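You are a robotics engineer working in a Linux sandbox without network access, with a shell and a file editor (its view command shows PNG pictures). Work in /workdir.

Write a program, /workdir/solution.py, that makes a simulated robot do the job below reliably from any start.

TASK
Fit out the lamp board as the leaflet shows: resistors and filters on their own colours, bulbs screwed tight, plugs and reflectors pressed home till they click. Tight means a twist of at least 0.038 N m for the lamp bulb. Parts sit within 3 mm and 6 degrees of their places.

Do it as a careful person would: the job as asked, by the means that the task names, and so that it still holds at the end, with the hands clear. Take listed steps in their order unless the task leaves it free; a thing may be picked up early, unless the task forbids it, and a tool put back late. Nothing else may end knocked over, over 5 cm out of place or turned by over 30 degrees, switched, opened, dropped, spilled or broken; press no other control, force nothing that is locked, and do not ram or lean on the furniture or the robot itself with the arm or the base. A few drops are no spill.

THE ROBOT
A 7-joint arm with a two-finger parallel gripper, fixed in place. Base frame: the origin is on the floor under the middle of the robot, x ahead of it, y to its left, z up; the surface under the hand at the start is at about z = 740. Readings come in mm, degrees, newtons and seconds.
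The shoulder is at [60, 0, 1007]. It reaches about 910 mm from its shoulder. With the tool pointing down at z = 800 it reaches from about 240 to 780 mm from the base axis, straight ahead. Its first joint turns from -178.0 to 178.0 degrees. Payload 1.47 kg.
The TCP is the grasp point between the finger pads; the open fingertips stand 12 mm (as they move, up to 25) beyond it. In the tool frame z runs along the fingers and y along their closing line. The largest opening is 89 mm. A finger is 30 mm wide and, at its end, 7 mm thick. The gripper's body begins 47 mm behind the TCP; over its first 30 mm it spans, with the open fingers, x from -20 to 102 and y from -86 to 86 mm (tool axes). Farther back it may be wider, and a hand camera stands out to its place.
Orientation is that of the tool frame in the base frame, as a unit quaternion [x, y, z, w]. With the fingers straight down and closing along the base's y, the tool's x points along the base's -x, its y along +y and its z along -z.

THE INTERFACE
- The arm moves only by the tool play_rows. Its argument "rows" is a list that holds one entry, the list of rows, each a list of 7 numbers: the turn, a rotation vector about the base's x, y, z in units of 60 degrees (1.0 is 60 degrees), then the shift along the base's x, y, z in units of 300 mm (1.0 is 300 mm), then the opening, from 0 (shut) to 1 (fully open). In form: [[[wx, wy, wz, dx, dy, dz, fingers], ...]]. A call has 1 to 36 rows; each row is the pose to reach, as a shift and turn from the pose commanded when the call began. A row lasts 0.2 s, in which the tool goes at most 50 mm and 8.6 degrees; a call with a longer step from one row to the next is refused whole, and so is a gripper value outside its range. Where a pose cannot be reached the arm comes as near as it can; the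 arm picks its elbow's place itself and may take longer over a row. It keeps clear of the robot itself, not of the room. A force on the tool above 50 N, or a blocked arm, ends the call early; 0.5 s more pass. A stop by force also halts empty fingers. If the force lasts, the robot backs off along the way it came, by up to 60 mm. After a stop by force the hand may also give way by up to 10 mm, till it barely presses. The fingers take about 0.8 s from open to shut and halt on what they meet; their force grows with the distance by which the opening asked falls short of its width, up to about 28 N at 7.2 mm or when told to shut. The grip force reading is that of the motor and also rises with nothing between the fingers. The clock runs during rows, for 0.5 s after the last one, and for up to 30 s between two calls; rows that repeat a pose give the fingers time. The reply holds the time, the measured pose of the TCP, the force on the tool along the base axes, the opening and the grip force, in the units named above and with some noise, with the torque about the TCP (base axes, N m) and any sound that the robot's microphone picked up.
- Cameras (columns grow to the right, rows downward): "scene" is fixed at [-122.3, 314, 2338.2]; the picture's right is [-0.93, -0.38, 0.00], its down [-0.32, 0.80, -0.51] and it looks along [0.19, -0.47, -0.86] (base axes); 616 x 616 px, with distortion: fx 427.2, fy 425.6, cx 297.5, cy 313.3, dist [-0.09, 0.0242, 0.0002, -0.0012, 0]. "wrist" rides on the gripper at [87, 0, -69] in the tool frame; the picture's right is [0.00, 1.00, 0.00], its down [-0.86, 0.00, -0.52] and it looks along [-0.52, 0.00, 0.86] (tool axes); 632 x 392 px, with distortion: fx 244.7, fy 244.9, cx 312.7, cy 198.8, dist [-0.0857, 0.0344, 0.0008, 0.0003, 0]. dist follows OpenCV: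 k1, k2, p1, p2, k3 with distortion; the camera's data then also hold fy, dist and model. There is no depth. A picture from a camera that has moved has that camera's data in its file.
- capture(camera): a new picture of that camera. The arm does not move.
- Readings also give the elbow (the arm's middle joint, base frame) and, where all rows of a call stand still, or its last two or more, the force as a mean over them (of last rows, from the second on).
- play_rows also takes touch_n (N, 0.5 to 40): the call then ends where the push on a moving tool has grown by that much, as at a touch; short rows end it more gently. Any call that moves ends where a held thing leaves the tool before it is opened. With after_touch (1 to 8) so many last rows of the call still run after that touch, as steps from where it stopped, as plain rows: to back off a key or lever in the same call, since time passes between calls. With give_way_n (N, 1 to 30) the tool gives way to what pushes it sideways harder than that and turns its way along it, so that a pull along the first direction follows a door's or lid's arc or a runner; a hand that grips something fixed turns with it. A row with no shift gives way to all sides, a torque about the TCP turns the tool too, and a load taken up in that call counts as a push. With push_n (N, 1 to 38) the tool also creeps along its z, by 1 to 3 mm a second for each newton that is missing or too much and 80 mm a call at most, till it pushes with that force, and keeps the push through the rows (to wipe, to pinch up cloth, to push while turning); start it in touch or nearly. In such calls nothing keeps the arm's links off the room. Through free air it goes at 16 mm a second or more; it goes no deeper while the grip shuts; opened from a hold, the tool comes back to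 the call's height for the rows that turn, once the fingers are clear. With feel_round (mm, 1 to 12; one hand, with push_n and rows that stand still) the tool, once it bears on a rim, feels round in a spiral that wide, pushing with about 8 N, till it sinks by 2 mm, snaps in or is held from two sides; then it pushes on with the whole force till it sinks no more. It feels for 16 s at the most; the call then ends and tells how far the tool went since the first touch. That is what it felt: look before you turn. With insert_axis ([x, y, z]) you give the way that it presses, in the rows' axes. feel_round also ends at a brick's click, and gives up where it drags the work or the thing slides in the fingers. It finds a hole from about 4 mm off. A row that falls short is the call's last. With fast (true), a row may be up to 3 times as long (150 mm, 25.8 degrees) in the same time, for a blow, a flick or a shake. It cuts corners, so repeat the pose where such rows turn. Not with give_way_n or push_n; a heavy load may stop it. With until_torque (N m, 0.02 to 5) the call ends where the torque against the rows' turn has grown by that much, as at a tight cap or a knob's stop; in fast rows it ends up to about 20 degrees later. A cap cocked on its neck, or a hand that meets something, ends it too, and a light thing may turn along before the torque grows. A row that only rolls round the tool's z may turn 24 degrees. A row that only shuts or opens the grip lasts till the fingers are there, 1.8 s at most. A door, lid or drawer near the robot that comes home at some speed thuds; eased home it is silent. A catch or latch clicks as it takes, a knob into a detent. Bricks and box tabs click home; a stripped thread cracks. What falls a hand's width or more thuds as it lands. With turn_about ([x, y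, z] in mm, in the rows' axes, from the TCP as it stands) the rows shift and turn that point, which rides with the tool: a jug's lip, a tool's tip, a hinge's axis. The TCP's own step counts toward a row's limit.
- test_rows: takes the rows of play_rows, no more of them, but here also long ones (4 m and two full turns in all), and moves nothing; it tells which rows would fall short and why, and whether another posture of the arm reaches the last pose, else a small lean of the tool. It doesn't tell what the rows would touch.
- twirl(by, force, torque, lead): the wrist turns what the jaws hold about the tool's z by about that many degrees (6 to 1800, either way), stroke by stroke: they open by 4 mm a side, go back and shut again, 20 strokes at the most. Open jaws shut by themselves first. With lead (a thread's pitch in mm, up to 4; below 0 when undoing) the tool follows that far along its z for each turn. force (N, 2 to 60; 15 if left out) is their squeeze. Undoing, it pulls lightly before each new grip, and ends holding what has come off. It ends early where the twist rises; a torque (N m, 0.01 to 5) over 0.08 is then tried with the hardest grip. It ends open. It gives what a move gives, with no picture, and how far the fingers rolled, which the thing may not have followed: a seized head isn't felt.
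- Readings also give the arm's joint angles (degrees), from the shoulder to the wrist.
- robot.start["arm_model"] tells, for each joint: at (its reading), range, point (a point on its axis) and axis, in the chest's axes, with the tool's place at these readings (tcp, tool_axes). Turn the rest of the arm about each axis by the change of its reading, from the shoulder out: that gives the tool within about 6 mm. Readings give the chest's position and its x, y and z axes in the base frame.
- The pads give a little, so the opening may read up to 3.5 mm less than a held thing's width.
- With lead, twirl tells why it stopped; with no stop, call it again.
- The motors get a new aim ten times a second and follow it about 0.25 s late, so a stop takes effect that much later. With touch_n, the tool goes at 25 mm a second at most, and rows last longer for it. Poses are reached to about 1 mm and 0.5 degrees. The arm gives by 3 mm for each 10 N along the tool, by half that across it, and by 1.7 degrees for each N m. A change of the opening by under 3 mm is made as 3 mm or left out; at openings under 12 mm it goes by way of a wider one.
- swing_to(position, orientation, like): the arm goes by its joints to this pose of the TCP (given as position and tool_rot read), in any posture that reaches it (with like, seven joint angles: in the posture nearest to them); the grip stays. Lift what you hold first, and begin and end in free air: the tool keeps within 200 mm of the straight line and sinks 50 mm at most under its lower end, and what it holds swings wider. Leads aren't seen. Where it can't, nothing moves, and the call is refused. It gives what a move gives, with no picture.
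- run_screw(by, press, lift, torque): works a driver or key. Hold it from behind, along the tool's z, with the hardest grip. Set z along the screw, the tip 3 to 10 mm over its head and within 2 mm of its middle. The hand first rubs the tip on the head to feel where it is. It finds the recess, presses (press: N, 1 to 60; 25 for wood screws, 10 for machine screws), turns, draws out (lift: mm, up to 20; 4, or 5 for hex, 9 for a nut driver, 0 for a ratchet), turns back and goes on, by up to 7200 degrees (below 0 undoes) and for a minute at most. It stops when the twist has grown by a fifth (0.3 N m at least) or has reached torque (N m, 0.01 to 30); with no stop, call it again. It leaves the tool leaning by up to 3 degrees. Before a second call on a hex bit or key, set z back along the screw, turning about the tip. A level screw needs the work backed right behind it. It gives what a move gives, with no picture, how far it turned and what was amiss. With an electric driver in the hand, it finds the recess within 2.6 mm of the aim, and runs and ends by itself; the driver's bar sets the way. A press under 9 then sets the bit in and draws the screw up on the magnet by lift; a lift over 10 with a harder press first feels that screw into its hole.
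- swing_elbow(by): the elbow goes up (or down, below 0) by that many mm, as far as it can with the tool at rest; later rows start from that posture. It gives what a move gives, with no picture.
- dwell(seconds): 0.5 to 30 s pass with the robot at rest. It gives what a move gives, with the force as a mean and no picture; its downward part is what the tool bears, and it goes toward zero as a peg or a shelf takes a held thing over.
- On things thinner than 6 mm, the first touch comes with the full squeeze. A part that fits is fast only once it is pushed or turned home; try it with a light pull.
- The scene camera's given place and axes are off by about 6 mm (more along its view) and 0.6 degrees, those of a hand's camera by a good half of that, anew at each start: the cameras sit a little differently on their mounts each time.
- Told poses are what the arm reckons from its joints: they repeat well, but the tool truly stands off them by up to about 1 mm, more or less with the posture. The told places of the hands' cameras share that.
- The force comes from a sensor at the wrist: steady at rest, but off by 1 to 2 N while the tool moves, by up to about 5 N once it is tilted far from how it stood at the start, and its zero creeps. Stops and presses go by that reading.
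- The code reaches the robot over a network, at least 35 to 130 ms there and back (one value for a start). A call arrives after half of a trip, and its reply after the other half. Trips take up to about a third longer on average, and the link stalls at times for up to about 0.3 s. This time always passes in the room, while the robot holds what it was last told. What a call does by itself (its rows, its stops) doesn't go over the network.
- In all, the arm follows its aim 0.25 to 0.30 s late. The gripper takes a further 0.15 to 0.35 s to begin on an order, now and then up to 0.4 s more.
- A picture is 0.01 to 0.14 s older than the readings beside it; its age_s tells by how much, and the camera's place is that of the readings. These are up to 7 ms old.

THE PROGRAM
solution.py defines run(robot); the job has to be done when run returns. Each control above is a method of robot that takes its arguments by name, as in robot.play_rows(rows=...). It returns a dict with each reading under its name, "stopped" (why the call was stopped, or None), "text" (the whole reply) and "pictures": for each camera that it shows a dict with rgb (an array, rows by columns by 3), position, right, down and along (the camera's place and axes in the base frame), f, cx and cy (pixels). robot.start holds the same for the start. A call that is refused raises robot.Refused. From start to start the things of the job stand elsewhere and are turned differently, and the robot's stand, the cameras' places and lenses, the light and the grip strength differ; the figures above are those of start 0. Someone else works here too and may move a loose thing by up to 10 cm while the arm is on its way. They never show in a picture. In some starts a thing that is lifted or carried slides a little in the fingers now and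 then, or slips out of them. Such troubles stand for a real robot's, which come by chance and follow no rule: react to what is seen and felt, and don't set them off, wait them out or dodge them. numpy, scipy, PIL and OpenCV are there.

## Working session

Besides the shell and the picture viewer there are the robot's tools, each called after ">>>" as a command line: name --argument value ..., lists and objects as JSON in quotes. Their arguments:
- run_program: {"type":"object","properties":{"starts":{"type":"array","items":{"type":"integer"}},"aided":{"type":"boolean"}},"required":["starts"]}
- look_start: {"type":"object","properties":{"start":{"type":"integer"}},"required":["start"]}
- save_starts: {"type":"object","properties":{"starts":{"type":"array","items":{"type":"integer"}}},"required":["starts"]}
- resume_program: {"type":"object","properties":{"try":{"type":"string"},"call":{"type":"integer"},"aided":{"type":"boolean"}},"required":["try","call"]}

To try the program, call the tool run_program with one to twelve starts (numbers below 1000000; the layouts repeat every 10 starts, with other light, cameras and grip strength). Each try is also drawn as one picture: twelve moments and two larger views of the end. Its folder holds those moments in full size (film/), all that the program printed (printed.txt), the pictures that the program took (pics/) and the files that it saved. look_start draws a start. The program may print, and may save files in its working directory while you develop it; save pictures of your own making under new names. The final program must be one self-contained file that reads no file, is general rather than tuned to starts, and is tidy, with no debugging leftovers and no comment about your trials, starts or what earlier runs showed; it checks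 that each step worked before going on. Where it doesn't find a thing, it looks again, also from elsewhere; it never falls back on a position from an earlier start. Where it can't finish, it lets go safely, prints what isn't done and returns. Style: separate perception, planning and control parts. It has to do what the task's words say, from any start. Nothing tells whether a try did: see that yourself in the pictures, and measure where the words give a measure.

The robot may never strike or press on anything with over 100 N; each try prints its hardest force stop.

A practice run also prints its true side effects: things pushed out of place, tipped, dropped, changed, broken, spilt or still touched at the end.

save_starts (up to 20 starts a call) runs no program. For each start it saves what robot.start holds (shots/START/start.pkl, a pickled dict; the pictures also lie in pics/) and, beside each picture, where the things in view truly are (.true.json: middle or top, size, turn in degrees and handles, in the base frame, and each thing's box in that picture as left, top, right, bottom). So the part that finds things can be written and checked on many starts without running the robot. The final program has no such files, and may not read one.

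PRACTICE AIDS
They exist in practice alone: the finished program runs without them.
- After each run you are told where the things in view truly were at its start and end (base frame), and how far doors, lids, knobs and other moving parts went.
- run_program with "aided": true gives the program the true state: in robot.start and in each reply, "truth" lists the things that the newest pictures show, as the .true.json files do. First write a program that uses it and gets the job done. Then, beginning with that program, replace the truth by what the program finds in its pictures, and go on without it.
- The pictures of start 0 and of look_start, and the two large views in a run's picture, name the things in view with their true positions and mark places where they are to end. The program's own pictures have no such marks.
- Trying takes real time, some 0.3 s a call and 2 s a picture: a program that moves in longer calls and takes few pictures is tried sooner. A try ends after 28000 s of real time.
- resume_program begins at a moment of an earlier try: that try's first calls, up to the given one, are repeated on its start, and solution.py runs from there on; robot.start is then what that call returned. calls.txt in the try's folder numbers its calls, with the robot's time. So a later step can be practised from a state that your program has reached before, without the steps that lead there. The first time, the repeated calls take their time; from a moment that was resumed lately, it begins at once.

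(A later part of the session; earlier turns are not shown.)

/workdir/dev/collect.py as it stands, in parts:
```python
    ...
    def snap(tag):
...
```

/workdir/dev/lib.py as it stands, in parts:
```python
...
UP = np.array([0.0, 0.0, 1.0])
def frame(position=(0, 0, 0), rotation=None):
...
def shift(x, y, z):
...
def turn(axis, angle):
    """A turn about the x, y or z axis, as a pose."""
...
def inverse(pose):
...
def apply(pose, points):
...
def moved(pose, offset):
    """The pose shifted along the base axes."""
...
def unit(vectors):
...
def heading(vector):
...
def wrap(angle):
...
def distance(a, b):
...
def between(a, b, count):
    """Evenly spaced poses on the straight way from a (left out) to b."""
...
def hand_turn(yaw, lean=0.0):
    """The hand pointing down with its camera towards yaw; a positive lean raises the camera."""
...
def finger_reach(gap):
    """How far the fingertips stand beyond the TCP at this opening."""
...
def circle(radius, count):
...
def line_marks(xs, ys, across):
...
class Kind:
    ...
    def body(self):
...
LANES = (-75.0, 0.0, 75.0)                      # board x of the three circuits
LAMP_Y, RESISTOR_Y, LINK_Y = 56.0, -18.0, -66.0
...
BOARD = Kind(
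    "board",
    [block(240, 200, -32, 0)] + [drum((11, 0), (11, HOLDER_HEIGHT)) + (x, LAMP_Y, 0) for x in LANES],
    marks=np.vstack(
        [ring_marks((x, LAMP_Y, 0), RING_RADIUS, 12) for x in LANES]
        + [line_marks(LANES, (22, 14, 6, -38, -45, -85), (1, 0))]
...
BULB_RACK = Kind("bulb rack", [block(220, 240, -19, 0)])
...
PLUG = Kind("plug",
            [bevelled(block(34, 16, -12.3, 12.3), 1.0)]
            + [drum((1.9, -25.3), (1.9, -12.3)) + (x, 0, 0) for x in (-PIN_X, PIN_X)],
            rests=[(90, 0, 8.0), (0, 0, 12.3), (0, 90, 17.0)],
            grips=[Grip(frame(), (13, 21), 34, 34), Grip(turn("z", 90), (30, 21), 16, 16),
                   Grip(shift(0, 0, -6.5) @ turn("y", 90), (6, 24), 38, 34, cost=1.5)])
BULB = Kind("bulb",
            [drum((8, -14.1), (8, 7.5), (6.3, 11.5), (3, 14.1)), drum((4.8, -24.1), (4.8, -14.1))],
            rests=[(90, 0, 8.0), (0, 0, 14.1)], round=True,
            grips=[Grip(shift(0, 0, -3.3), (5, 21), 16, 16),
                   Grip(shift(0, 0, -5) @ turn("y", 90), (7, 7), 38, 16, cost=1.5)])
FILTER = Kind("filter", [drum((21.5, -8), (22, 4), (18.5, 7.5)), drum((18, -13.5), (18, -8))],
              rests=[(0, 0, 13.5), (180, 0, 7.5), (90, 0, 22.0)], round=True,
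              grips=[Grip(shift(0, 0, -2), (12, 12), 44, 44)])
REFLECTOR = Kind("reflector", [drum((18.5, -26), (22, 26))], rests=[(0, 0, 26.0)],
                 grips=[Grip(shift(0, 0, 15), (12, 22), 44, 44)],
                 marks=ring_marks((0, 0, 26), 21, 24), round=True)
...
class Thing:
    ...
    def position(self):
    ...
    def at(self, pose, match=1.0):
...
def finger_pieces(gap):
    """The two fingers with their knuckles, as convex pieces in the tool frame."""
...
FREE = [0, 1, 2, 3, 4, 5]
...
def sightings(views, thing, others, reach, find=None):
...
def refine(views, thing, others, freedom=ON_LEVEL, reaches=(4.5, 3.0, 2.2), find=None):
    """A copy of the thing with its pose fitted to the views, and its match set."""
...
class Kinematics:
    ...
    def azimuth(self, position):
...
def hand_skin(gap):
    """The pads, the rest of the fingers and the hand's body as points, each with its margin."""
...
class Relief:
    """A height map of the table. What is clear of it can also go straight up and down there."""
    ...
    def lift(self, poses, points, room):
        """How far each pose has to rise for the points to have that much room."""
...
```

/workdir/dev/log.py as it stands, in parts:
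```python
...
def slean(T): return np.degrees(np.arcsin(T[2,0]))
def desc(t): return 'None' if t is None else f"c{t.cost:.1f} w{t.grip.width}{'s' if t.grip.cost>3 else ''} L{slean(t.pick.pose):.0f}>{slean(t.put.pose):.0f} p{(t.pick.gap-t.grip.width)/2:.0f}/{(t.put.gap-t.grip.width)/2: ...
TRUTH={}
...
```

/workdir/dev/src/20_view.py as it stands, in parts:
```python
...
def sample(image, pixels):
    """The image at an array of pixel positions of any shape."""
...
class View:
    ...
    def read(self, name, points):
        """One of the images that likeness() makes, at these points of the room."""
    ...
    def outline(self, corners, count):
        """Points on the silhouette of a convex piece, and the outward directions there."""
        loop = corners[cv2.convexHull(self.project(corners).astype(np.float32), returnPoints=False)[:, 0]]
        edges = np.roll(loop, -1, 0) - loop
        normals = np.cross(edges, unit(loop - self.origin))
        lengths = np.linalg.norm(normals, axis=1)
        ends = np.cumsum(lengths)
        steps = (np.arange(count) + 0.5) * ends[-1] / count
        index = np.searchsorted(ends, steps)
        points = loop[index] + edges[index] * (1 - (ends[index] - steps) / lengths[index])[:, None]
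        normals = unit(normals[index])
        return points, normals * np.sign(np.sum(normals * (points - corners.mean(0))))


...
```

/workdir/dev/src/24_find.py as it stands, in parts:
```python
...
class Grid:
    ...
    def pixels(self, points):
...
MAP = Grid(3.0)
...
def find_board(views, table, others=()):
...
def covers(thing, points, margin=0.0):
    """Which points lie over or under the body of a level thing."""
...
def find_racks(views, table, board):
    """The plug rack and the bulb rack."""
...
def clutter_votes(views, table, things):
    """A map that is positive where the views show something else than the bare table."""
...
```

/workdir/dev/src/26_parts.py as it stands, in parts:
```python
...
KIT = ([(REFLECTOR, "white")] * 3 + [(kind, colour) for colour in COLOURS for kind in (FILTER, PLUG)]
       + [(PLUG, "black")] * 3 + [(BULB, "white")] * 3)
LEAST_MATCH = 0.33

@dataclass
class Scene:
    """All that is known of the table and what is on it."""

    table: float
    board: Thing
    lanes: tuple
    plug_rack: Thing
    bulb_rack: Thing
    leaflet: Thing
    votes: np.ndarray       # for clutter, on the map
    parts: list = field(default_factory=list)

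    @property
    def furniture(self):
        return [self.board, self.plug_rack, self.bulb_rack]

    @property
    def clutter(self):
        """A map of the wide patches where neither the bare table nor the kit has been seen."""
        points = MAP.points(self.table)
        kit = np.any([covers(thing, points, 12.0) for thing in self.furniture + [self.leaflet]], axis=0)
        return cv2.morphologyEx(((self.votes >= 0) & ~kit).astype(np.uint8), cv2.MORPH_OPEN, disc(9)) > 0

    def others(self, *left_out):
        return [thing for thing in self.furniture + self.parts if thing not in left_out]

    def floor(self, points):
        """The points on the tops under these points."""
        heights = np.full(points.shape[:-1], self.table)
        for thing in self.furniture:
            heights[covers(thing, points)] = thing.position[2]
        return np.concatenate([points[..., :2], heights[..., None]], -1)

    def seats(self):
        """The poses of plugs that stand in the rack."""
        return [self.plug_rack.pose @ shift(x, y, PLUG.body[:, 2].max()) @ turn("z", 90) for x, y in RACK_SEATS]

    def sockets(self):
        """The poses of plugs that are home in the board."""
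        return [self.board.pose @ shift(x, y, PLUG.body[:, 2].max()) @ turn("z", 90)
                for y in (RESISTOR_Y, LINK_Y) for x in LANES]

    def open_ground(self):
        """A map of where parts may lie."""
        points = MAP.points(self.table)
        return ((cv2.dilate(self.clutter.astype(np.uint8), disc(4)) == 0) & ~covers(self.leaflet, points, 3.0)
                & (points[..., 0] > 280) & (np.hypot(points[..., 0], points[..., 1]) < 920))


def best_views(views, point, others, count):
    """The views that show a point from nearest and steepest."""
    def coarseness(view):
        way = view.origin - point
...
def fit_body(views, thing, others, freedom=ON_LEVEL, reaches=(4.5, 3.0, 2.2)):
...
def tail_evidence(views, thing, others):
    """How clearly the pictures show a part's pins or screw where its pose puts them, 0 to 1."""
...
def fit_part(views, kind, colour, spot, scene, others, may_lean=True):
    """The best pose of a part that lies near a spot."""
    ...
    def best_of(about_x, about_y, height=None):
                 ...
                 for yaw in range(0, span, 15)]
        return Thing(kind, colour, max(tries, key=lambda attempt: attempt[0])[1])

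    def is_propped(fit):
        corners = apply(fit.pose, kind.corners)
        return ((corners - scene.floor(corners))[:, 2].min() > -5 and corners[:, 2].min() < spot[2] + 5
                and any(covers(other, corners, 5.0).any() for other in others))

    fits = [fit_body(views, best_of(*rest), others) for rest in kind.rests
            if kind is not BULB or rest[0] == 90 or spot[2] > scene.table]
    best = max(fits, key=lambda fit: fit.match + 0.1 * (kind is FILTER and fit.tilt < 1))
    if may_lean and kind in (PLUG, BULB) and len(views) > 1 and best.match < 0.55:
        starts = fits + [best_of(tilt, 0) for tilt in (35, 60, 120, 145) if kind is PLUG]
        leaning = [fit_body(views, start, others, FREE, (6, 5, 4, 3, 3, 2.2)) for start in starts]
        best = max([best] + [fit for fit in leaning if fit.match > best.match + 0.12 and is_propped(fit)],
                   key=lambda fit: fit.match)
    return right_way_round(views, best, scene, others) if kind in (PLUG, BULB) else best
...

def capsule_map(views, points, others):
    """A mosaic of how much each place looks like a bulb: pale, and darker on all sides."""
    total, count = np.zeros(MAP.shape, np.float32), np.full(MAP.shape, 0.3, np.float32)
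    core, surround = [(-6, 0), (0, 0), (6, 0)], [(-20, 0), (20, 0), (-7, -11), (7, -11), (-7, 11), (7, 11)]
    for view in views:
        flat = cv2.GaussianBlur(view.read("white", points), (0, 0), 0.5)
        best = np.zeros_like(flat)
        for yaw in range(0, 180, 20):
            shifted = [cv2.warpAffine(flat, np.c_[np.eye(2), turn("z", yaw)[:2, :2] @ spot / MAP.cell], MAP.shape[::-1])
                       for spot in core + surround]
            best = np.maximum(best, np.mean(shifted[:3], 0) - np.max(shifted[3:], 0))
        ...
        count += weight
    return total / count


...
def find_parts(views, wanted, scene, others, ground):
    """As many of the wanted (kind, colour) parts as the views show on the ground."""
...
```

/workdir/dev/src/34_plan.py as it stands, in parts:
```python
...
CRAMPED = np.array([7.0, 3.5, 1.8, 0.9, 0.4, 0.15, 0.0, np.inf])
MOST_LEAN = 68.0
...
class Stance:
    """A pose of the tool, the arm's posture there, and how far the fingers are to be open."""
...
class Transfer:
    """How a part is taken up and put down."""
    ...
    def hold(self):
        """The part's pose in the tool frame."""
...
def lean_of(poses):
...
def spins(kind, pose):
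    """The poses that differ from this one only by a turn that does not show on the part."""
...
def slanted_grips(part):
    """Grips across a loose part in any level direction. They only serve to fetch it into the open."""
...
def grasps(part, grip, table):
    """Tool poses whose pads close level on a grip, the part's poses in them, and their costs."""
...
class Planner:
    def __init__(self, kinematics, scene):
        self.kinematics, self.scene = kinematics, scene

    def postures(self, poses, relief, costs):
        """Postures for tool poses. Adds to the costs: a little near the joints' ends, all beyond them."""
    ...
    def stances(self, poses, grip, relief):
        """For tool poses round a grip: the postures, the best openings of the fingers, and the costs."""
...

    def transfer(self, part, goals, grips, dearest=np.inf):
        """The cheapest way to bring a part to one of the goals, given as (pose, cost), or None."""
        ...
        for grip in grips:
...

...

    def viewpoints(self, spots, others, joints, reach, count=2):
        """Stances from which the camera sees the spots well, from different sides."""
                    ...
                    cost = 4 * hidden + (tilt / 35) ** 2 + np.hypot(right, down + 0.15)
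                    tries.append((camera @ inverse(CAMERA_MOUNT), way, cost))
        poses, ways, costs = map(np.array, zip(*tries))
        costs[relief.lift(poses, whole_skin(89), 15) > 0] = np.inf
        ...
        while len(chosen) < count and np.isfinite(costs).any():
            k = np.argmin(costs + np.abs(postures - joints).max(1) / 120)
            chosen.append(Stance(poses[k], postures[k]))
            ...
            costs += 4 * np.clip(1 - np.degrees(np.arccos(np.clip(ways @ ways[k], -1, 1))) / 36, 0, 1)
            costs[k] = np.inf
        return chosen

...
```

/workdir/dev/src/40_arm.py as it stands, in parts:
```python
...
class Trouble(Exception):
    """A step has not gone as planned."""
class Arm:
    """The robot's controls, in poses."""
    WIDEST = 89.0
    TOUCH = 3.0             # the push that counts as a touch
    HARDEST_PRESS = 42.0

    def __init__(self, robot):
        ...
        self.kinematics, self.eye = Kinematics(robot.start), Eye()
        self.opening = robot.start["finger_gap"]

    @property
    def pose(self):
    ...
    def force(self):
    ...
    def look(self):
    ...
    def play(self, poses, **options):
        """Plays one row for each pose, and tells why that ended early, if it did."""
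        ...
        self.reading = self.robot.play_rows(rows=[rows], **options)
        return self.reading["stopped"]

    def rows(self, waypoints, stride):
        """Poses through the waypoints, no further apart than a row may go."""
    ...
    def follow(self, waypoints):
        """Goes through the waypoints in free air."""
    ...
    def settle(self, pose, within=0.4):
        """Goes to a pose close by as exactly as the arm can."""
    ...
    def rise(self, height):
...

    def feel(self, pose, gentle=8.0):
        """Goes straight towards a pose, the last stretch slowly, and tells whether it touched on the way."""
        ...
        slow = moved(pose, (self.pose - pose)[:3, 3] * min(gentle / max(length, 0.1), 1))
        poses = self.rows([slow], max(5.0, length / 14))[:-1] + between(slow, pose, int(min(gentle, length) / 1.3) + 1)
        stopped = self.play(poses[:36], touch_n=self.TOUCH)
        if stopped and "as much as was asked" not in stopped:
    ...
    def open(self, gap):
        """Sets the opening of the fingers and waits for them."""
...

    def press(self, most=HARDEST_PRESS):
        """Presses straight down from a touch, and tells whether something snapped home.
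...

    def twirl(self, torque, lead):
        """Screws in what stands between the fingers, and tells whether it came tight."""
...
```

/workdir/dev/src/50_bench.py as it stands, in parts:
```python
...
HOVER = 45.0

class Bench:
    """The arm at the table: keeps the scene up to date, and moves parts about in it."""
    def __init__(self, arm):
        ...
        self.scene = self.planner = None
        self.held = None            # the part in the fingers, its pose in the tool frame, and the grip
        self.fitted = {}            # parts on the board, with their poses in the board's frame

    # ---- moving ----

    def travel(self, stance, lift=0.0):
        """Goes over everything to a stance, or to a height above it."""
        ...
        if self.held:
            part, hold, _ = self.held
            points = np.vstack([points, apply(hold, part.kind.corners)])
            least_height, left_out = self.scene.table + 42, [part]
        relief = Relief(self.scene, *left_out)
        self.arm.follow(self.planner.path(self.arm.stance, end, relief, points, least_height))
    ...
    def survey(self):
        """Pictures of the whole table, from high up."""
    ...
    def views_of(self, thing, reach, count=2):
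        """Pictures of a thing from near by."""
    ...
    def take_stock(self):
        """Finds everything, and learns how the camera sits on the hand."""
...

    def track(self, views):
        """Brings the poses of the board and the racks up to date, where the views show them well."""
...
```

View /workdir/dev/a.png

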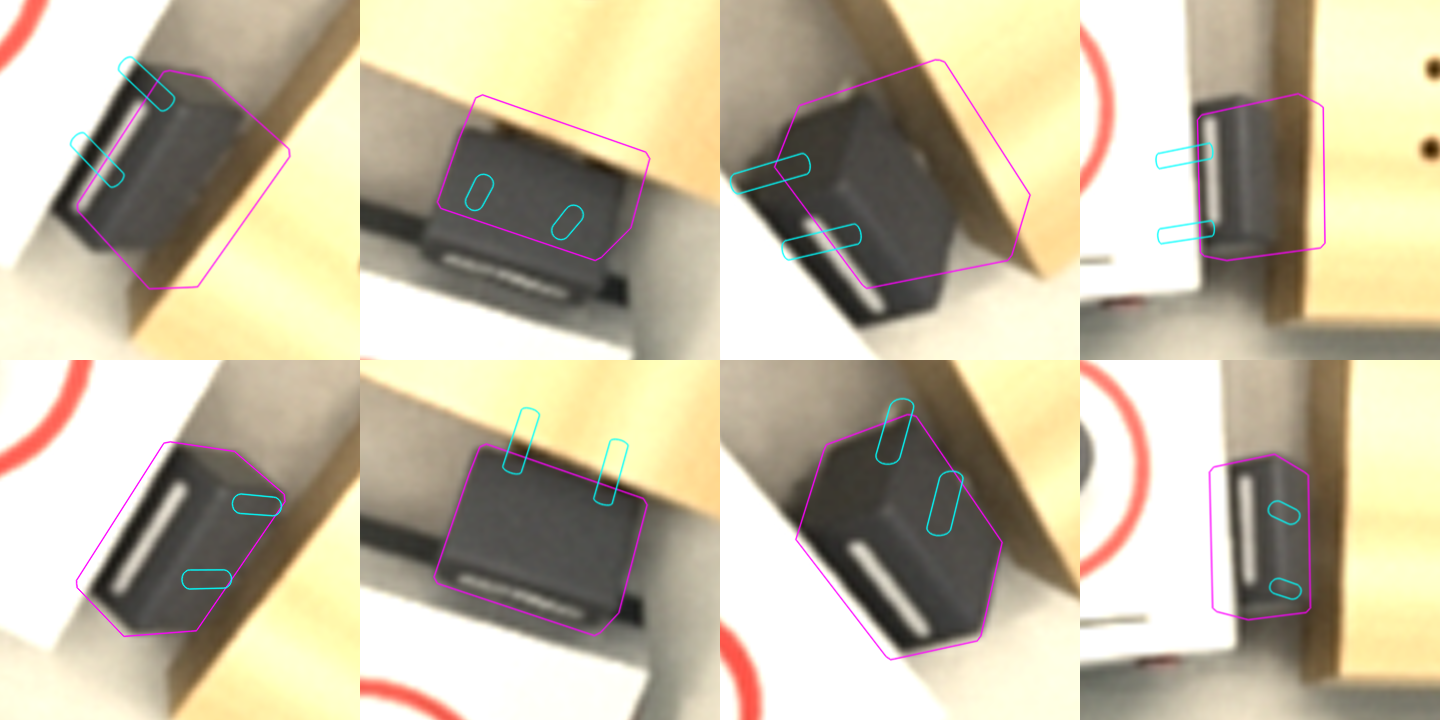

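```bash
cd /workdir/dev; python - <<'E'
p='src/26_parts.py'; s=open(p).read()
a=s.index("    fits = [fit_body(views, best_of(*rest), others) for rest in kind.rests"); b=s.index("def capsule_map")
s=s[:a]+'''    def merit(fit):
        if kind in (PLUG, BULB):
            return fit.match + 0.25 * tail_evidence(views, fit, others)
        return fit.match + 0.1 * (fit.tilt < 1)

    def right_way_round(fit):
        flipped = fit.at(fit.pose @ turn("x", 180), fit.match)
        if kind not in (PLUG, BULB):
            return fit
        if fit.tilt < 1:
            holes = scene.seats() + scene.sockets()
            return fit if kind is BULB or any(distance(fit.pose, hole) < 9 for hole in holes) else flipped
        return max(fit, fit_body(views, flipped, others) if kind is BULB else flipped, key=merit)

    fits = [fit_body(views, best_of(*rest), others) for rest in kind.rests
            if kind is not BULB or rest[0] == 90 or covers(scene.bulb_rack, spot)]
    best = max(map(right_way_round, fits), key=merit)
    if may_lean and kind is not REFLECTOR and len(views) > 1 and best.match < 0.5:
        starts = fits + [best_of(tilt, 0) for tilt in (35, 60, 120, 145) if kind is PLUG]
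        leaning = [right_way_round(fit_body(views, start, others, FREE, (6, 5, 4, 3, 3, 2.2))) for start in starts]
        best = max([best] + [fit for fit in leaning if merit(fit) > merit(best) + 0.12 and is_propped(fit)], key=merit)
    return best


'''+s[b:]
open(p,'w').write(s)
p='src/20_view.py'; s=open(p).read()
s=s.replace("lengths = np.linalg.norm(normals, axis=1)\n","lengths = np.linalg.norm(normals, axis=1) + 1e-9\n")
open(p,'w').write(s)

p='src/34_plan.py'; s=open(p).read()
a=s.index("    def transfer("); b=s.index("    def viewpoints(")
s=s[:a]+'''    def best_put(self, kind, grip, holds, costs, goals, relief, dearest=np.inf):
        """The cheapest pair of a hold and a goal: the hold's index, the stance, the goal and the cost."""
        ends, end_costs = map(np.array, zip(*((spun, cost) for pose, cost in goals for spun in spins(kind, pose))))
        poses = ends[None] @ np.linalg.inv(holds)[:, None]
        totals = costs[:, None] + end_costs + (lean_of(poses) / 60) ** 2
        which, where = np.nonzero((totals < dearest) & (lean_of(poses) < MOST_LEAN) & (np.abs(poses[..., 2, 1]) < 0.05))
        joints, gaps, put_costs = self.stances(poses[which, where], grip, relief)
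        totals = totals[which, where] + put_costs + np.abs(joints[:, 6]) / 400
        if not np.any(totals < dearest):
            return None
        k = totals.argmin()
        return which[k], Stance(poses[which[k], where[k]], joints[k], gaps[k]), ends[where[k]], totals[k]

    def transfer(self, part, goals, grips, dearest=np.inf, ignored=()):
        """The cheapest way to bring a part to one of the goals, given as (pose, cost), or None."""
        relief, best = Relief(self.scene, part, *ignored), None
        for grip in grips:
            if grip.cost >= dearest or not goals:
                continue
            tools, holds, costs = grasps(part, grip, self.scene.table)
            joints, gaps, pick_costs = self.stances(tools, grip, relief)
            costs = costs + pick_costs + 3.0 * self.has_failed(tools)
            order = np.argsort(costs)
            for chunk in np.split(order, range(50, len(order), 50)):
                put = np.any(costs[chunk] < dearest) and self.best_put(part.kind, grip, holds[chunk], costs[chunk],
                                                                       goals, relief, dearest)
                if put:
                    k, dearest = chunk[put[0]], put[-1]
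                    best = Transfer(grip, Stance(tools[k], joints[k], gaps[k]), *put[1:])
        return best

    def has_failed(self, tools):
        """How often a grasp like each of these has gone wrong before."""
        return sum((np.linalg.norm((tools - failure)[:, :3, 3], axis=1) < 14)
                   & (np.abs(tools[:, :3, 1] @ failure[:3, 1]) > 0.97) for failure in self.failures)

    def lay_bys(self, part):
        """Goals on the bare table before the kit, where the hand has room to lean far over."""
        relief, goals = Relief(self.scene, part), []
        rests = [(frame(rotation=part.pose[:3, :3]), 3.0)]
        if part.kind in (PLUG, BULB) or part.tilt > 120:
            rests.append((turn("x", 90), 0.0))
        lane = line_marks(range(-260, 61, 10), range(-50, 51, 10), (1, 0))[:, :3] + 15 * UP
        for x, y, side in itertools.product((345, 385), (-180, -60, 60, 180), (-1, 1)):
            spot = shift(x, y, self.scene.table) @ turn("z", self.kinematics.azimuth((x, y)) + side * 100)
            if relief.lift(spot[None], lane[lane[:, 0] > -60], 10)[0] > 0:
                continue
            crowded = relief.lift(spot[None], lane, 6)[0] > 0
            for rest, cost in rests:
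                rest = turn("z", 180 - heading(rest[:3, 2])) @ rest
                height = -apply(rest, part.kind.corners)[:, 2].min()
                goals.append((spot @ shift(0, 0, height) @ rest,
                              cost + 2.0 * crowded + distance(spot, part.pose) / 500))
        return goals

    def fetch(self, part, dearest=np.inf, ignored=()):
        """The cheapest way to bring a part into the open, or None."""
        grips = part.kind.grips + (slanted_grips(part) if part.kind in (PLUG, BULB) else [])
        return self.transfer(part, self.lay_bys(part), grips, dearest, ignored)

    def push(self, part):
        """The cost of the best push of a part with shut fingers, and the stances from and to which it goes."""
        small = [other for other in self.scene.parts if other.position[2] < self.scene.table + 20]
        relief, fixed = Relief(self.scene), Relief(self.scene, part, *small)
        corners = apply(part.pose, part.kind.corners)
        foot = np.r_[part.position[:2], self.scene.floor(corners)[:, 2].min()]
        core = (corners - foot) * (0.75, 0.75, 0) + 9 * UP
        openness = cv2.distanceTransform((fixed.layers[0] < foot[2] + 4).astype(np.uint8), cv2.DIST_L2, 5)
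        lengths, tries = np.arange(0, 111, 5.0), []
        for way in range(0, 360, 10):
            direction = turn("z", way)[:3, 0]
            track = np.array([frame(foot + length * direction) for length in lengths])
            is_free = np.cumprod((fixed.lift(track, core, 0) <= 0) | (lengths < 10)) & (lengths >= 25)
            gain = 0.2 * np.minimum(sample(openness, Relief.GRID.pixels(track[:, :3, 3])), 45)
            gain -= 0.015 * lengths + 0.02 * np.maximum(np.hypot(track[:, 0, 3], track[:, 1, 3]), 650)
            for spin, lean in itertools.product(range(0, 360, 90), (-25, 0, 25)) if is_free.any() else ():
                hand = hand_turn(way + spin, lean)
                pads = apply(hand, np.vstack(finger_pieces(0)[:2]))
                back = ((foot - corners) @ direction).max() + (pads[pads[:, 2] < pads[:, 2].min() + 25] @ direction).max()
                start = moved(hand, foot - (back + 4) * direction + (3 - pads[:, 2].min()) * UP)
                poses = np.array([moved(start, (length + 4) * direction) for length in lengths])
                room = np.minimum.accumulate(np.minimum(fixed.room(poses, hand_skin(0)),
                                                        relief.room(start[None], hand_skin(0))))
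                costs = np.where(is_free, CRAMPED[room] - gain + (lean / 40) ** 2, np.inf)
                tries.append((start, poses[costs.argmin()], costs.min()))
        if not tries:
            return np.inf, None, None
        starts, ends, costs = map(np.array, zip(*tries))
        first, last = self.postures(starts, relief, costs), self.postures(ends, fixed, costs)
        costs += 100 * (np.abs(first - last).max(1) > 90) + 3.0 * self.has_failed(starts)
        k = costs.argmin()
        return costs[k], Stance(starts[k], first[k]), Stance(ends[k], last[k])

    def stance_over(self, part, tip_height, gap, joints):
        """The upright stance, square to a part, with the fingertips at a height on its axis."""
        relief, turns = Relief(self.scene, part), range(0, 360, 30 if part.kind.round else 90)
        centre = frame(apply(part.pose, tip_height * UP) + finger_reach(gap) * UP)
        poses = np.array([centre @ hand_turn(heading(part.pose[:3, 0]) + yaw) for yaw in turns])
        costs = CRAMPED[relief.room(poses, hand_skin(gap))] + [yaw % 180 / 90 * (not part.kind.round) for yaw in turns]
        postures = self.postures(poses, relief, costs)
        k = np.argmin(costs + np.abs(postures[:, 6] - joints[6] / 3) / 200)
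        return Stance(poses[k], postures[k], gap) if np.isfinite(costs[k]) else None

'''+s[b:]
s=s.replace('''        self.kinematics, self.scene = kinematics, scene
''','''        self.kinematics, self.scene = kinematics, scene
        self.failures = []      # tool poses of grasps and pushes that are not to be repeated
''')
s=s.replace("way, cost))\n        poses, ways, costs = map","way, yaw, cost))\n        poses, ways, yaws, costs = map")
s=s.replace('''            costs[k] = np.inf
        return chosen''','''            costs += 4 * np.clip(1 - np.abs(wrap(yaws - yaws[k])) / (300 / count), 0, 1)
            costs[k] = np.inf
        return chosen''').replace("np.abs(postures - joints).max(1) / 120","np.abs(postures - joints).max(1) / 200")
open(p,'w').write(s)

p='src/40_arm.py'; s=open(p).read()
a=s.index("    def press("); b=s.index("    def twirl(")
s=s[:a]+'''    def press(self, most, lowest):
        """Presses down from a touch till something snaps, the push is at its most or the TCP at its lowest.

        The arm would bow outwards under the load, so each step gives way to the sideways force.
        It stops where the tool wanders, as it does on a thing that it is about to slide off.
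        """
        self.play([self.pose] * 3)
        start, rest, snaps, total = self.pose, self.force, self.snaps, np.zeros(3)
        outwards = unit(start[:3, 3] * (1, 1, 0))
        for _ in range(24):
            push, wander = self.force - rest, np.linalg.norm((self.pose - start)[:2, 3])
            if self.snaps > snaps or push[2] > most - 0.5 or self.pose[2, 3] < lowest or wander > 2.5:
                break
            depth = min(np.clip(most / 8, 1.0, 3.0), (most + 1 - push[2]) / self.STIFFNESS)
            step = 0.35 * push * (1, 1, 0) - depth * (UP + 0.25 * outwards * (push[2] > 2))
            total += step
            if self.play(between(self.pose, moved(self.pose, step), 2) + [moved(self.pose, step)] * 2):
                return
        if np.any(total):
            self.play(between(self.pose, moved(self.pose, (self.pose - start)[:3, 3] - total), 3))

'''+s[b:]
s=s.replace("    HARDEST_PRESS = 42.0\n","    STIFFNESS = 1.6         # N for each mm that a blocked tool is told to go down\n")
s=s.replace('''        self.opening = robot.start["finger_gap"]
''','''        self.opening = robot.start["finger_gap"]
        self.snaps = 0          # how many have been heard
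''')
s=s.replace('''        return self.reading["stopped"]

    def rows''','''        self.snaps += any(sound in str(self.reading.get("heard")) for sound in ("snap", "click"))
        return self.reading["stopped"]

    def rows''')
open(p,'w').write(s)

p='src/50_bench.py'; s=open(p).read()
a=s.index("    def track(")
s=s[:a]+'''    @property
    def loose(self):
        return [part for part in self.scene.parts if part not in self.fitted]

    def move_board(self, pose):
        self.scene.board.pose = pose
        for part, place in self.fitted.items():
            part.pose = pose @ place

    def in_view(self):
        """All that may hide something, with a held part where it is now."""
        if self.held:
            self.held.part.pose = self.arm.pose @ self.held.pose
        return self.scene.others()

    def locate_board(self):
        """Measures the board's pose afresh, and gives the pictures."""
        board = self.scene.board
        for _ in range(3):
            views = self.views_of(board, 230)
            others = self.scene.others(board, *self.loose)
            fit = refine(views, board, others, reaches=(4.5, 4.5, 3.0, 2.2))
            if fit.match < 0.5:
                fit = max(fit, find_board(views, self.scene.table), key=lambda fit: fit.match)
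            shifted = distance(fit.pose, board.pose)
            if fit.match > 0.35:
                self.move_board(fit.pose)
            if fit.match > 0.35 and shifted < 15:
                self.board_is_known = True
                return views
        raise Trouble("the board was not found")

    def track_furniture(self, views):
        """Follows the racks, and notes whether the board has moved, where the views show them well."""
        scene = self.scene
        for thing in scene.furniture:
            find = outline_sightings if thing.kind is BULB_RACK else None
            fit = refine(views, thing, scene.others(thing), reaches=(4.5, 4.5, 3.0, 2.2), find=find)
            if fit.match > 0.55 and thing is not scene.board:
                thing.pose = fit.pose
            elif fit.match > 0.55 and distance(fit.pose, thing.pose) > 3:
                self.move_board(fit.pose)
                self.board_is_known = False
        scene.votes = scene.votes + clutter_votes(views, scene.table, scene.others() + [scene.leaflet])

    def find_missing(self, views, ground):
        missing = list(KIT)
        for part in self.scene.parts:
            missing.remove((part.kind, part.colour))
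        for spot in self.false_spots:
            ground = ground & (np.linalg.norm((MAP.points(0) - spot)[..., :2], axis=-1) > 14)
        self.scene.parts += find_parts(views, missing, self.scene, self.scene.others(), ground)

    def examine(self, part):
        """Looks closely at a loose part and round it, and tells whether it is there."""
        scene = self.scene
        self.arm.open(self.arm.WIDEST)
        views, spot = self.views_of(part, 190), part.position
        self.track_furniture(views)
        for near in sorted(self.loose, key=lambda other: distance(other.pose, part.pose)):
            others = scene.others(near)
            if near is not part and (np.linalg.norm(near.position - spot) > 110
                                     or len(best_views(views, near.position, others, 2)) < 2):
                continue
            fit = fit_body(views, near, others)
            if near is part or fit.match < 0.4:
                fit = fit_part(views, near.kind, near.colour, near.position, scene, others)
            if fit.match > LEAST_MATCH:
                near.pose, near.match = fit.pose, fit.match
            elif near is part or fit.match < LEAST_MATCH / 2:
                scene.parts.remove(near)
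        nearby = np.linalg.norm((MAP.points(0) - spot)[..., :2], axis=-1) < 150
        self.find_missing(views, scene.open_ground() & nearby)
        return part in scene.parts

    def search(self, is_thorough):
        """Looks the table over for the parts that are missing."""
        scene = self.scene
        views = self.survey() + self.locate_board()
        scene.plug_rack.pose, scene.bulb_rack.pose = (rack.pose for rack in find_racks(views, scene.table, scene.board))
        for x, y in itertools.product((420, 600, 760), (-400, -200, 0, 200, 400)) if is_thorough else ():
            views += self.views_of(Thing(BULB, "white", shift(x, y, scene.table + 30)), 230, count=1)
        self.track_furniture(views)
        for part in self.loose:
            others = scene.others(part)
            if fit_body(best_views(views, part.position, others, 3) or views, part, others).match < LEAST_MATCH / 2:
                scene.parts.remove(part)
        self.find_missing(views, scene.open_ground())

    def has_moved(self, thing):
        """Whether one picture from here shows that a thing is no longer where it was seen."""
        view, others = self.arm.look(), [other for other in self.in_view() if other is not thing]
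        if len(sightings([view], thing, others, 2.5)[0]) < 20:
            return False
        fit = refine([view], thing, others)
        return fit.match < 0.25 or distance(fit.pose, thing.pose) > 4

    # ---- handling ----

    def check_hold(self):
        if self.arm.gap < self.held.grip.least - 4.5:
            raise Trouble(f"the {self.held.part} is not in the fingers")

    def pick(self, part, transfer):
        """Takes a part up."""
        arm, grip, pose = self.arm, transfer.grip, transfer.pick.pose
        arm.open(transfer.pick.gap)
        self.travel(transfer.pick, lift=HOVER)
        arm.settle(moved(pose, HOVER * UP))
        if not self.planner.has_failed(pose[None]) and self.has_moved(part):
            self.planner.failures.append(pose)
            raise Trouble(f"the {part} has moved")
        self.planner.failures.append(pose)
        tips = np.vstack(finger_pieces(arm.gap)[:2])
        clearance = apply(pose, tips)[:, 2].min() - self.scene.table
        touched = arm.feel(moved(pose, -(clearance + 2.5) * UP) if clearance < 3 else pose)
        if touched and arm.pose[2, 3] > pose[2, 3] + 1.5:
            raise Trouble(f"the fingers met something over the {part}")
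        lying = pose @ transfer.hold
        if touched:
            lying = moved(lying, (apply(arm.pose, tips)[:, 2].min() - self.scene.table) * UP)
            arm.rise(1.0 + finger_reach(grip.least) - finger_reach(arm.gap))
        arm.open(grip.least - 9)
        self.held = Held(part, inverse(arm.pose) @ lying, grip, transfer.pick.gap)
        self.held.pose[1, 3] = transfer.hold[1, 3]
        self.check_hold()
        arm.follow(between(arm.pose, moved(arm.pose, 24 * UP), 3))
        self.check_hold()
        self.planner.failures.pop()

    def carry(self, goal, joints, lift):
        """Brings the held part to a height over a goal, and gives the tool's pose at that goal."""
        stance = Stance(goal @ inverse(self.held.pose), joints)
        self.travel(stance, lift)
        self.check_hold()
        return stance.pose

    def release(self, gap):
        self.in_view()
        self.held = None
        self.arm.open(gap)

    def set_down(self, put, goal):
        """Lowers the held part onto the table."""
        pose = self.carry(goal, put.joints, lift=25)
        self.arm.feel(moved(pose, -4 * UP), gentle=14)
        self.release(max(put.gap, self.arm.gap + 12))
        self.arm.rise(HOVER)

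    def insert(self, put, goal, fit):
        """Feels the held part into its hole, as far as it can go while held, and lets go."""
        arm = self.arm
        pose = self.carry(goal, put.joints, lift=HOVER)
        if covers(self.scene.board, goal[:3, 3]) and self.has_moved(self.scene.board):
            before = self.scene.board.pose
            self.locate_board()
            goal = self.scene.board.pose @ inverse(before) @ goal
            if distance(before, self.scene.board.pose) > 8:
                raise Trouble("the board has moved")
            pose = self.carry(goal, put.joints, lift=HOVER)
        mouth = nominal = pose[2, 3] + fit.lead

        def touch(offset):
            """The height at which the part bears, this far aside of its goal."""
            aim = moved(pose, goal[:3, :3] @ (*offset, 0))
            over = moved(aim, (max(mouth + 3.5, arm.pose[2, 3]) - aim[2, 3]) * UP)
            arm.follow([moved(arm.pose, (over - arm.pose)[2, 3] * UP), over])
            arm.settle(over)
            arm.feel(moved(aim, (mouth - nominal - 3) * UP), gentle=fit.lead + 10)
            self.check_hold()
            if arm.pose[2, 3] > nominal + 9:
                raise Trouble(f"the {self.held.part} met something over its place")
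            return arm.pose[2, 3]

        if fit.aside:
            mouth = touch((0, fit.aside))
        offsets, heights = [(0, 0), *circle(1.8, 6)[:, :2], *circle(3.5, 12)[:, :2]], []
        for offset in offsets:
            heights.append(touch(offset))
            mouth = max(mouth, heights[-1])
            if mouth - heights[-1] < fit.sure <= mouth - min(heights):
                touch(offsets[int(np.argmin(heights))])
            if mouth - arm.pose[2, 3] > 0.8:
                arm.press(fit.push, mouth - fit.lead)
            if mouth - arm.pose[2, 3] >= fit.sure:
                part, sunk = self.held.part, mouth - arm.pose[2, 3]
                self.release(put.gap)
                part.pose = moved(goal, (fit.lead - sunk) * UP)
                arm.rise(HOVER)
                return
        raise Trouble(f"the {self.held.part} did not go into its place")

    def push(self, start, end):
        """Pushes along the table with shut fingers."""
        self.planner.failures.append(start.pose)
        self.arm.open(0)
        self.travel(start, lift=HOVER)
        self.arm.settle(moved(start.pose, HOVER * UP))
        if not self.arm.feel(start.pose):
            self.arm.feel(end.pose, gentle=0, touch=8.0)
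        self.arm.rise(HOVER)

    def recover(self):
        """After trouble: gets the hand empty and into free air."""
        arm, held = self.arm, self.held
        if held and arm.gap < held.grip.least - 4.5:
            self.release(max(held.gap, arm.opening))
            held.part.pose = frame(self.scene.floor(held.part.position) + 8 * UP) @ turn("x", 90)
        arm.play(arm.rows([moved(arm.pose, 30 * UP)], 10))
        if self.held:
            self.in_view()
            put = self.planner.best_put(held.part.kind, held.grip, held.pose[None], np.zeros(1),
                                        self.planner.lay_bys(held.part), Relief(self.scene, held.part))
            self.set_down(*put[1:3])
        self.board_is_known = False
'''
s=s.replace('''class Bench:''','''@dataclass
class Held:
    part: Thing
    pose: np.ndarray        # in the tool frame
    grip: Grip
    gap: float              # the opening that it was taken with


@dataclass(frozen=True)
class Fit:
    """How a kind of part goes into its place."""

    lead: float             # how far it goes in while it is held
    sure: float             # the depth that shows it to be in
    push: float             # the force for that
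    rest: float             # how far it then has to go till it is home
    aside: float = 0.0      # where to feel the height of the mouth first, if that is needed


FITS = {BULB: Fit(6.0, 4.0, 5.0, 4.1, aside=8.0), REFLECTOR: Fit(10.0, 6.0, 6.0, 2.0),
        FILTER: Fit(5.5, 3.5, 3.0, 0.0), PLUG: Fit(7.5, 3.5, 13.0, 5.5, aside=6.0)}


class Bench:''')
s=s.replace("        self.held = None            # the part in the fingers, its pose in the tool frame, and the grip\n","        self.held = None\n")
s=s.replace("in the board's frame\n","in the board's frame\n        self.board_is_known = True\n        self.false_spots = []\n")
s=s.replace('''            part, hold, _ = self.held
            points = np.vstack([points, apply(hold, part.kind.corners)])
            least_height, left_out = self.scene.table + 42, [part]
''','''            points = np.vstack([points, apply(self.held.pose, self.held.part.kind.corners)])
            least_height, left_out = self.scene.table + 42, [self.held.part]
''')
open(p,'w').write(s)
p='src/40_arm.py'; s=open(p).read()
s=s.replace("def feel(self, pose, gentle=8.0):","def feel(self, pose, gentle=8.0, touch=3.0):").replace("touch_n=self.TOUCH","touch_n=touch").replace("    TOUCH = 3.0             # the push that counts as a touch\n","")
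s=s.replace("        poses = self.rows([slow], max(5.0, length / 14))[:-1] + between(slow, pose, int(min(gentle, length) / 1.3) + 1)\n        stopped = self.play(poses[:36], touch_n=touch)",
"        poses = self.rows([slow], max(5.0, length / 12)) + between(slow, pose, int(min(gentle, length, 28) / 1.3) + 1)\n        stopped = self.play(poses, touch_n=touch)")
open(p,'w').write(s)
E
cat > src/60_job.py <<'E'


# ======================================================================================
# The job: its steps
# ======================================================================================

TIGHT, THREAD_PITCH = 0.06, 1.8     # N m, with a margin over what the task asks; mm a turn
HARDEST_PRESS = 42.0
TRIES = 10                          # moves that one step may spend for each of its places


@dataclass(eq=False)
class Place:
    """Where on the board a part belongs."""

    name: str
    kind: Kind
    colour: str
    pose: np.ndarray        # the part's, in the board's frame
    under: "Place" = None   # what has to be fitted before it can be
    part: Thing = None      # the part that is home in it

    def takes(self, part):
        return part.kind is self.kind and part.colour == self.colour


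def leaflet_steps(lanes):
    """The places of each of the leaflet's steps."""
    steps = [[], [], [], [], []]
    for x, lane in zip(LANES, lanes):
        bulb = Place(f"bulb of the {lane} lamp", BULB, "white", shift(x, LAMP_Y, 26))
        reflector = Place(f"reflector of the {lane} lamp", REFLECTOR, "white", shift(x, LAMP_Y, 26), bulb)
        places = (bulb, reflector, Place(f"{lane} filter", FILTER, lane, shift(x, LAMP_Y, 60), reflector),
                  Place(f"{lane} resistor", PLUG, lane, shift(x, RESISTOR_Y, 12.3) @ turn("z", 90)),
                  Place(f"link of the {lane} lamp", PLUG, "black", shift(x, LINK_Y, 12.3) @ turn("z", 90)))
        for step, place in zip(steps, places):
            step.append(place)
    return steps


class Job:
    def __init__(self, bench):
        self.bench, self.arm, self.scene, self.planner = bench, bench.arm, bench.scene, bench.planner
        self.steps = leaflet_steps(self.scene.lanes)
        self.setbacks = {}      # for each loose part, how often it has not come on

    def work(self):
        for _ in range(2):
            for step in self.steps:
                self.do_step(step)
            self.inspect()

    def do_step(self, step):
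        searches = 0
        for _ in range(TRIES * len(step)):
            places = [place for place in step if not place.part and (not place.under or place.under.part)]
            parts = [part for part in self.bench.loose if any(place.takes(part) for place in places)]
            if not places or (not parts and searches == 3):
                return
            try:
                if parts:
                    part = min(parts, key=self.awkwardness)
                    self.advance(part, [place for place in places if place.takes(part)])
                else:
                    searches += 1
                    self.bench.search(is_thorough=searches > 1)
            except Trouble as trouble:
                self.recover(trouble)

    def recover(self, trouble):
        for _ in range(3):
            try:
                return self.bench.recover()
            except Trouble as more:
                trouble = more
        raise trouble

    def awkwardness(self, part):
        """Near and free parts go first, as taking them makes room for the others."""
        crowd = sum(distance(other.pose, part.pose) < 60 for other in self.bench.loose)
        return np.linalg.norm(part.position[:2]) + 40 * crowd + 150 * self.setbacks.get(part, 0)

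    def advance(self, part, places):
        """Makes the one move that brings a part nearest to being fitted."""
        bench, planner = self.bench, self.planner
        self.setbacks[part] = self.setbacks.get(part, 0) + 1
        if not bench.board_is_known:
            bench.locate_board()
        if not bench.examine(part):
            return
        fit, grips = FITS[part.kind], [grip for grip in part.kind.grips if not grip.cost]
        goals = [(self.scene.board.pose @ shift(0, 0, fit.rest) @ place.pose, 0.0) for place in places]
        is_in_open = part.position[0] < 420
        transfer = (part.tilt < 1 or part.match > 0.5 or is_in_open) and planner.transfer(
            part, goals, grips, dearest=12.0 if is_in_open or part.tilt < 1 else 6.0)
        if transfer:
            place = places[int(np.argmin([distance(goal, transfer.goal) for goal, _ in goals]))]
            bench.pick(part, transfer)
            return self.fit(part, place, transfer)
        if part.kind is PLUG and is_in_open and part.tilt > 1:
            seats = [(moved(seat, fit.rest * UP), 0.0) for seat in self.scene.seats()
                     if all(distance(seat, other.pose) > 25 for other in self.scene.parts)]
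            transfer = planner.transfer(part, seats, grips)
        if transfer:
            bench.pick(part, transfer)
            bench.insert(transfer.put, transfer.goal, fit)
        else:
            self.fetch(part)
        self.setbacks[part] -= 1

    def fetch(self, part):
        """Brings a part into the open, or else makes room round it."""
        bench, planner = self.bench, self.planner
        transfer = planner.fetch(part, dearest=11.0)
        neighbours = sorted((other for other in bench.loose if distance(other.pose, part.pose) < 120),
                            key=lambda other: distance(other.pose, part.pose))
        for other in neighbours[1:] if not transfer else ():
            if planner.fetch(part, dearest=11.0, ignored=[other]) and planner.fetch(other, dearest=11.0):
                transfer = bench.examine(other) and planner.fetch(other)
                part = other
                break
        if transfer:
            bench.pick(part, transfer)
            return bench.set_down(transfer.put, transfer.goal)
        cost, start, end = min((planner.push(other) for other in neighbours
                                if other.kind in (PLUG, BULB) and distance(other.pose, part.pose) < 50 or other is part),
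                               key=lambda push: push[0])
        if not np.isfinite(cost):
            raise Trouble(f"the {part} cannot be reached")
        bench.push(start, end)
        part.pose = moved(part.pose, (end.pose - start.pose)[:3, 3])

    # ---- fastening ----

    def fit(self, part, place, transfer):
        """Puts the held part into its place and makes it fast."""
        bench, snaps = self.bench, self.arm.snaps
        bench.insert(transfer.put, transfer.goal, FITS[part.kind])
        bench.fitted[part] = inverse(self.scene.board.pose) @ part.pose
        try:
            self.arm.open(self.arm.WIDEST)
            bench.locate_board()
            if part.kind is BULB:
                self.screw(part, place)
            elif part.kind is FILTER:
                self.seat(part, place)
            elif self.arm.snaps == snaps:
                self.press_home(part, place)
        except Trouble:
            del bench.fitted[part]
            raise
        bench.fitted[part], place.part = place.pose, part
        bench.move_board(self.scene.board.pose)

    def reach_over(self, part, tip_height, gap):
        """Brings the fingers over a fitted part, and gives the tool's pose with their tips at that height."""
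        stance = self.planner.stance_over(part, tip_height, gap, self.arm.stance.joints)
        if not stance:
            raise Trouble(f"there is no room over the {part}")
        self.arm.open(gap)
        self.bench.travel(stance, lift=30)
        self.arm.settle(moved(stance.pose, 30 * UP))
        return stance.pose

    def touch_top(self, part, place, gap):
        """Sets the fingertips on a part, and gives the height that the TCP would have if it were home."""
        pose = self.reach_over(part, part.kind.body[:, 2].max(), gap)
        home = pose[2, 3] + (self.scene.board.pose @ place.pose - part.pose)[2, 3]
        if not self.arm.feel(moved(pose, (home - 2.5 - pose[2, 3]) * UP), gentle=pose[2, 3] - home + 8):
            raise Trouble(f"the {part} does not stand in its place")
        return home

    def screw(self, part, place):
        for _ in range(2):
            if self.arm.feel(self.reach_over(part, -5.0, 28)):
                raise Trouble("the fingers met the bulb")
            is_tight = any(self.arm.twirl(TIGHT, THREAD_PITCH) for _ in range(3))
            self.arm.open(30)
            self.arm.rise(HOVER)
            home = self.touch_top(part, place, 0)
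            excess = self.arm.pose[2, 3] - home
            self.arm.rise(HOVER)
            self.bench.board_is_known = False
            if is_tight and excess < 2:
                return
        raise Trouble("the bulb did not screw home")

    def seat(self, part, place):
        home = self.touch_top(part, place, 0)
        if self.arm.pose[2, 3] > home + 1.5:
            self.arm.press(6.0, home + 0.5)
        if self.arm.pose[2, 3] > home + 2:
            raise Trouble(f"the {part} does not sit on its reflector")
        self.arm.rise(HOVER)

    def press_home(self, part, place):
        arm, snaps = self.arm, self.arm.snaps
        for _ in range(2):
            home = self.touch_top(part, place, 24 if part.kind is REFLECTOR else 0)
            if abs(arm.pose[2, 3] - home - (part.pose - self.scene.board.pose @ place.pose)[2, 3]) > 5:
                raise Trouble(f"the {part} does not stand in its place")
            arm.press(HARDEST_PRESS, home - 1.5)
            arm.rise(HOVER)
            if arm.snaps > snaps:
                return
            self.bench.locate_board()
        raise Trouble(f"the {part} did not click home")

    # ---- checking ----

    def inspect(self):
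        """Looks the board over, and reopens each place whose part is not seen in it."""

    def undone(self):
        return [place.name for step in self.steps for place in step if not place.part]


def run(robot):
    bench = Bench(Arm(robot))
    bench.take_stock()
    job = Job(bench)
    try:
        job.work()
    finally:
        bench.arm.rise(60)
        if job.undone():
            print("Not done:", ", ".join(job.undone()))
E
cat >> log.py <<'E'
import pickle
B={}
def now(): return f"[{B['arm'].reading['time']:.0f}s #{B['n']}]"
def wrap_(cls,name,before=None,after=None):
    f=getattr(cls,name)
    def g(self,*a,**k):
        if before: before(self,*a,**k)
        r=f(self,*a,**k)
        if after: after(self,r,*a,**k)
        return r
    setattr(cls,name,g)
class Counter:
    def __init__(s,r): s._r=r; s.start=r.start; s.Refused=r.Refused; B['n']=0
    def __getattr__(s,n):
        def f(**k):
            B['n']+=1; o=getattr(s._r,n)(**k)
            if o.get('heard') and o['heard']!='snap': print('   HEARD',o['heard'],now())
            if o.get('stopped') and 'as much as' not in o['stopped'] and 'torque asked' not in o['stopped']: print('   STOP',n,o['stopped'][:200],now(),o['position'],o['joint angles'])
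            return o
        return f
def _init(self,robot,f=Arm.__init__): f(self,Counter(robot)); B['arm']=self
Arm.__init__=_init
TN={BULB:'bulb',PLUG:'plug',FILTER:'filter',REFLECTOR:'reflector'}
def terr(p):
    c=apply(p.pose,(p.kind.corners.min(0)+p.kind.corners.max(0))/2); ts=[t for t in TRUTH.get('now',[]) if TN[p.kind] in t['name'] and 'rack' not in t['name']]
    if not ts: return ''
    t=min(ts,key=lambda t:np.linalg.norm(c-t['centre'])); return f"true{np.array(t['centre'])-c} t{t.get('tilt')}"
ser=lambda t:(t.kind.name,t.colour,t.pose.copy(),t.match)
def dump(b,tag,views,part=None):
    sc=b.scene
    pickle.dump(dict(views=[(cv2.imencode('.png',v.rgb)[1],v.told,v.gap,v.focal,v.centre,v.distortion) for v in views],eye=(b.arm.eye.correction,b.arm.eye.white),table=sc.table,lanes=sc.lanes,fur=[ser(t) for t in sc.furniture+[sc.leaflet]],votes=sc.votes.astype(np.int16),parts=[ser(t) for t in sc.parts],part=sc.parts.index(part) if part in sc.parts else None,truth=TRUTH.get('now')),open(f"d{B['n']:04d}_{tag}.pkl",'wb'))
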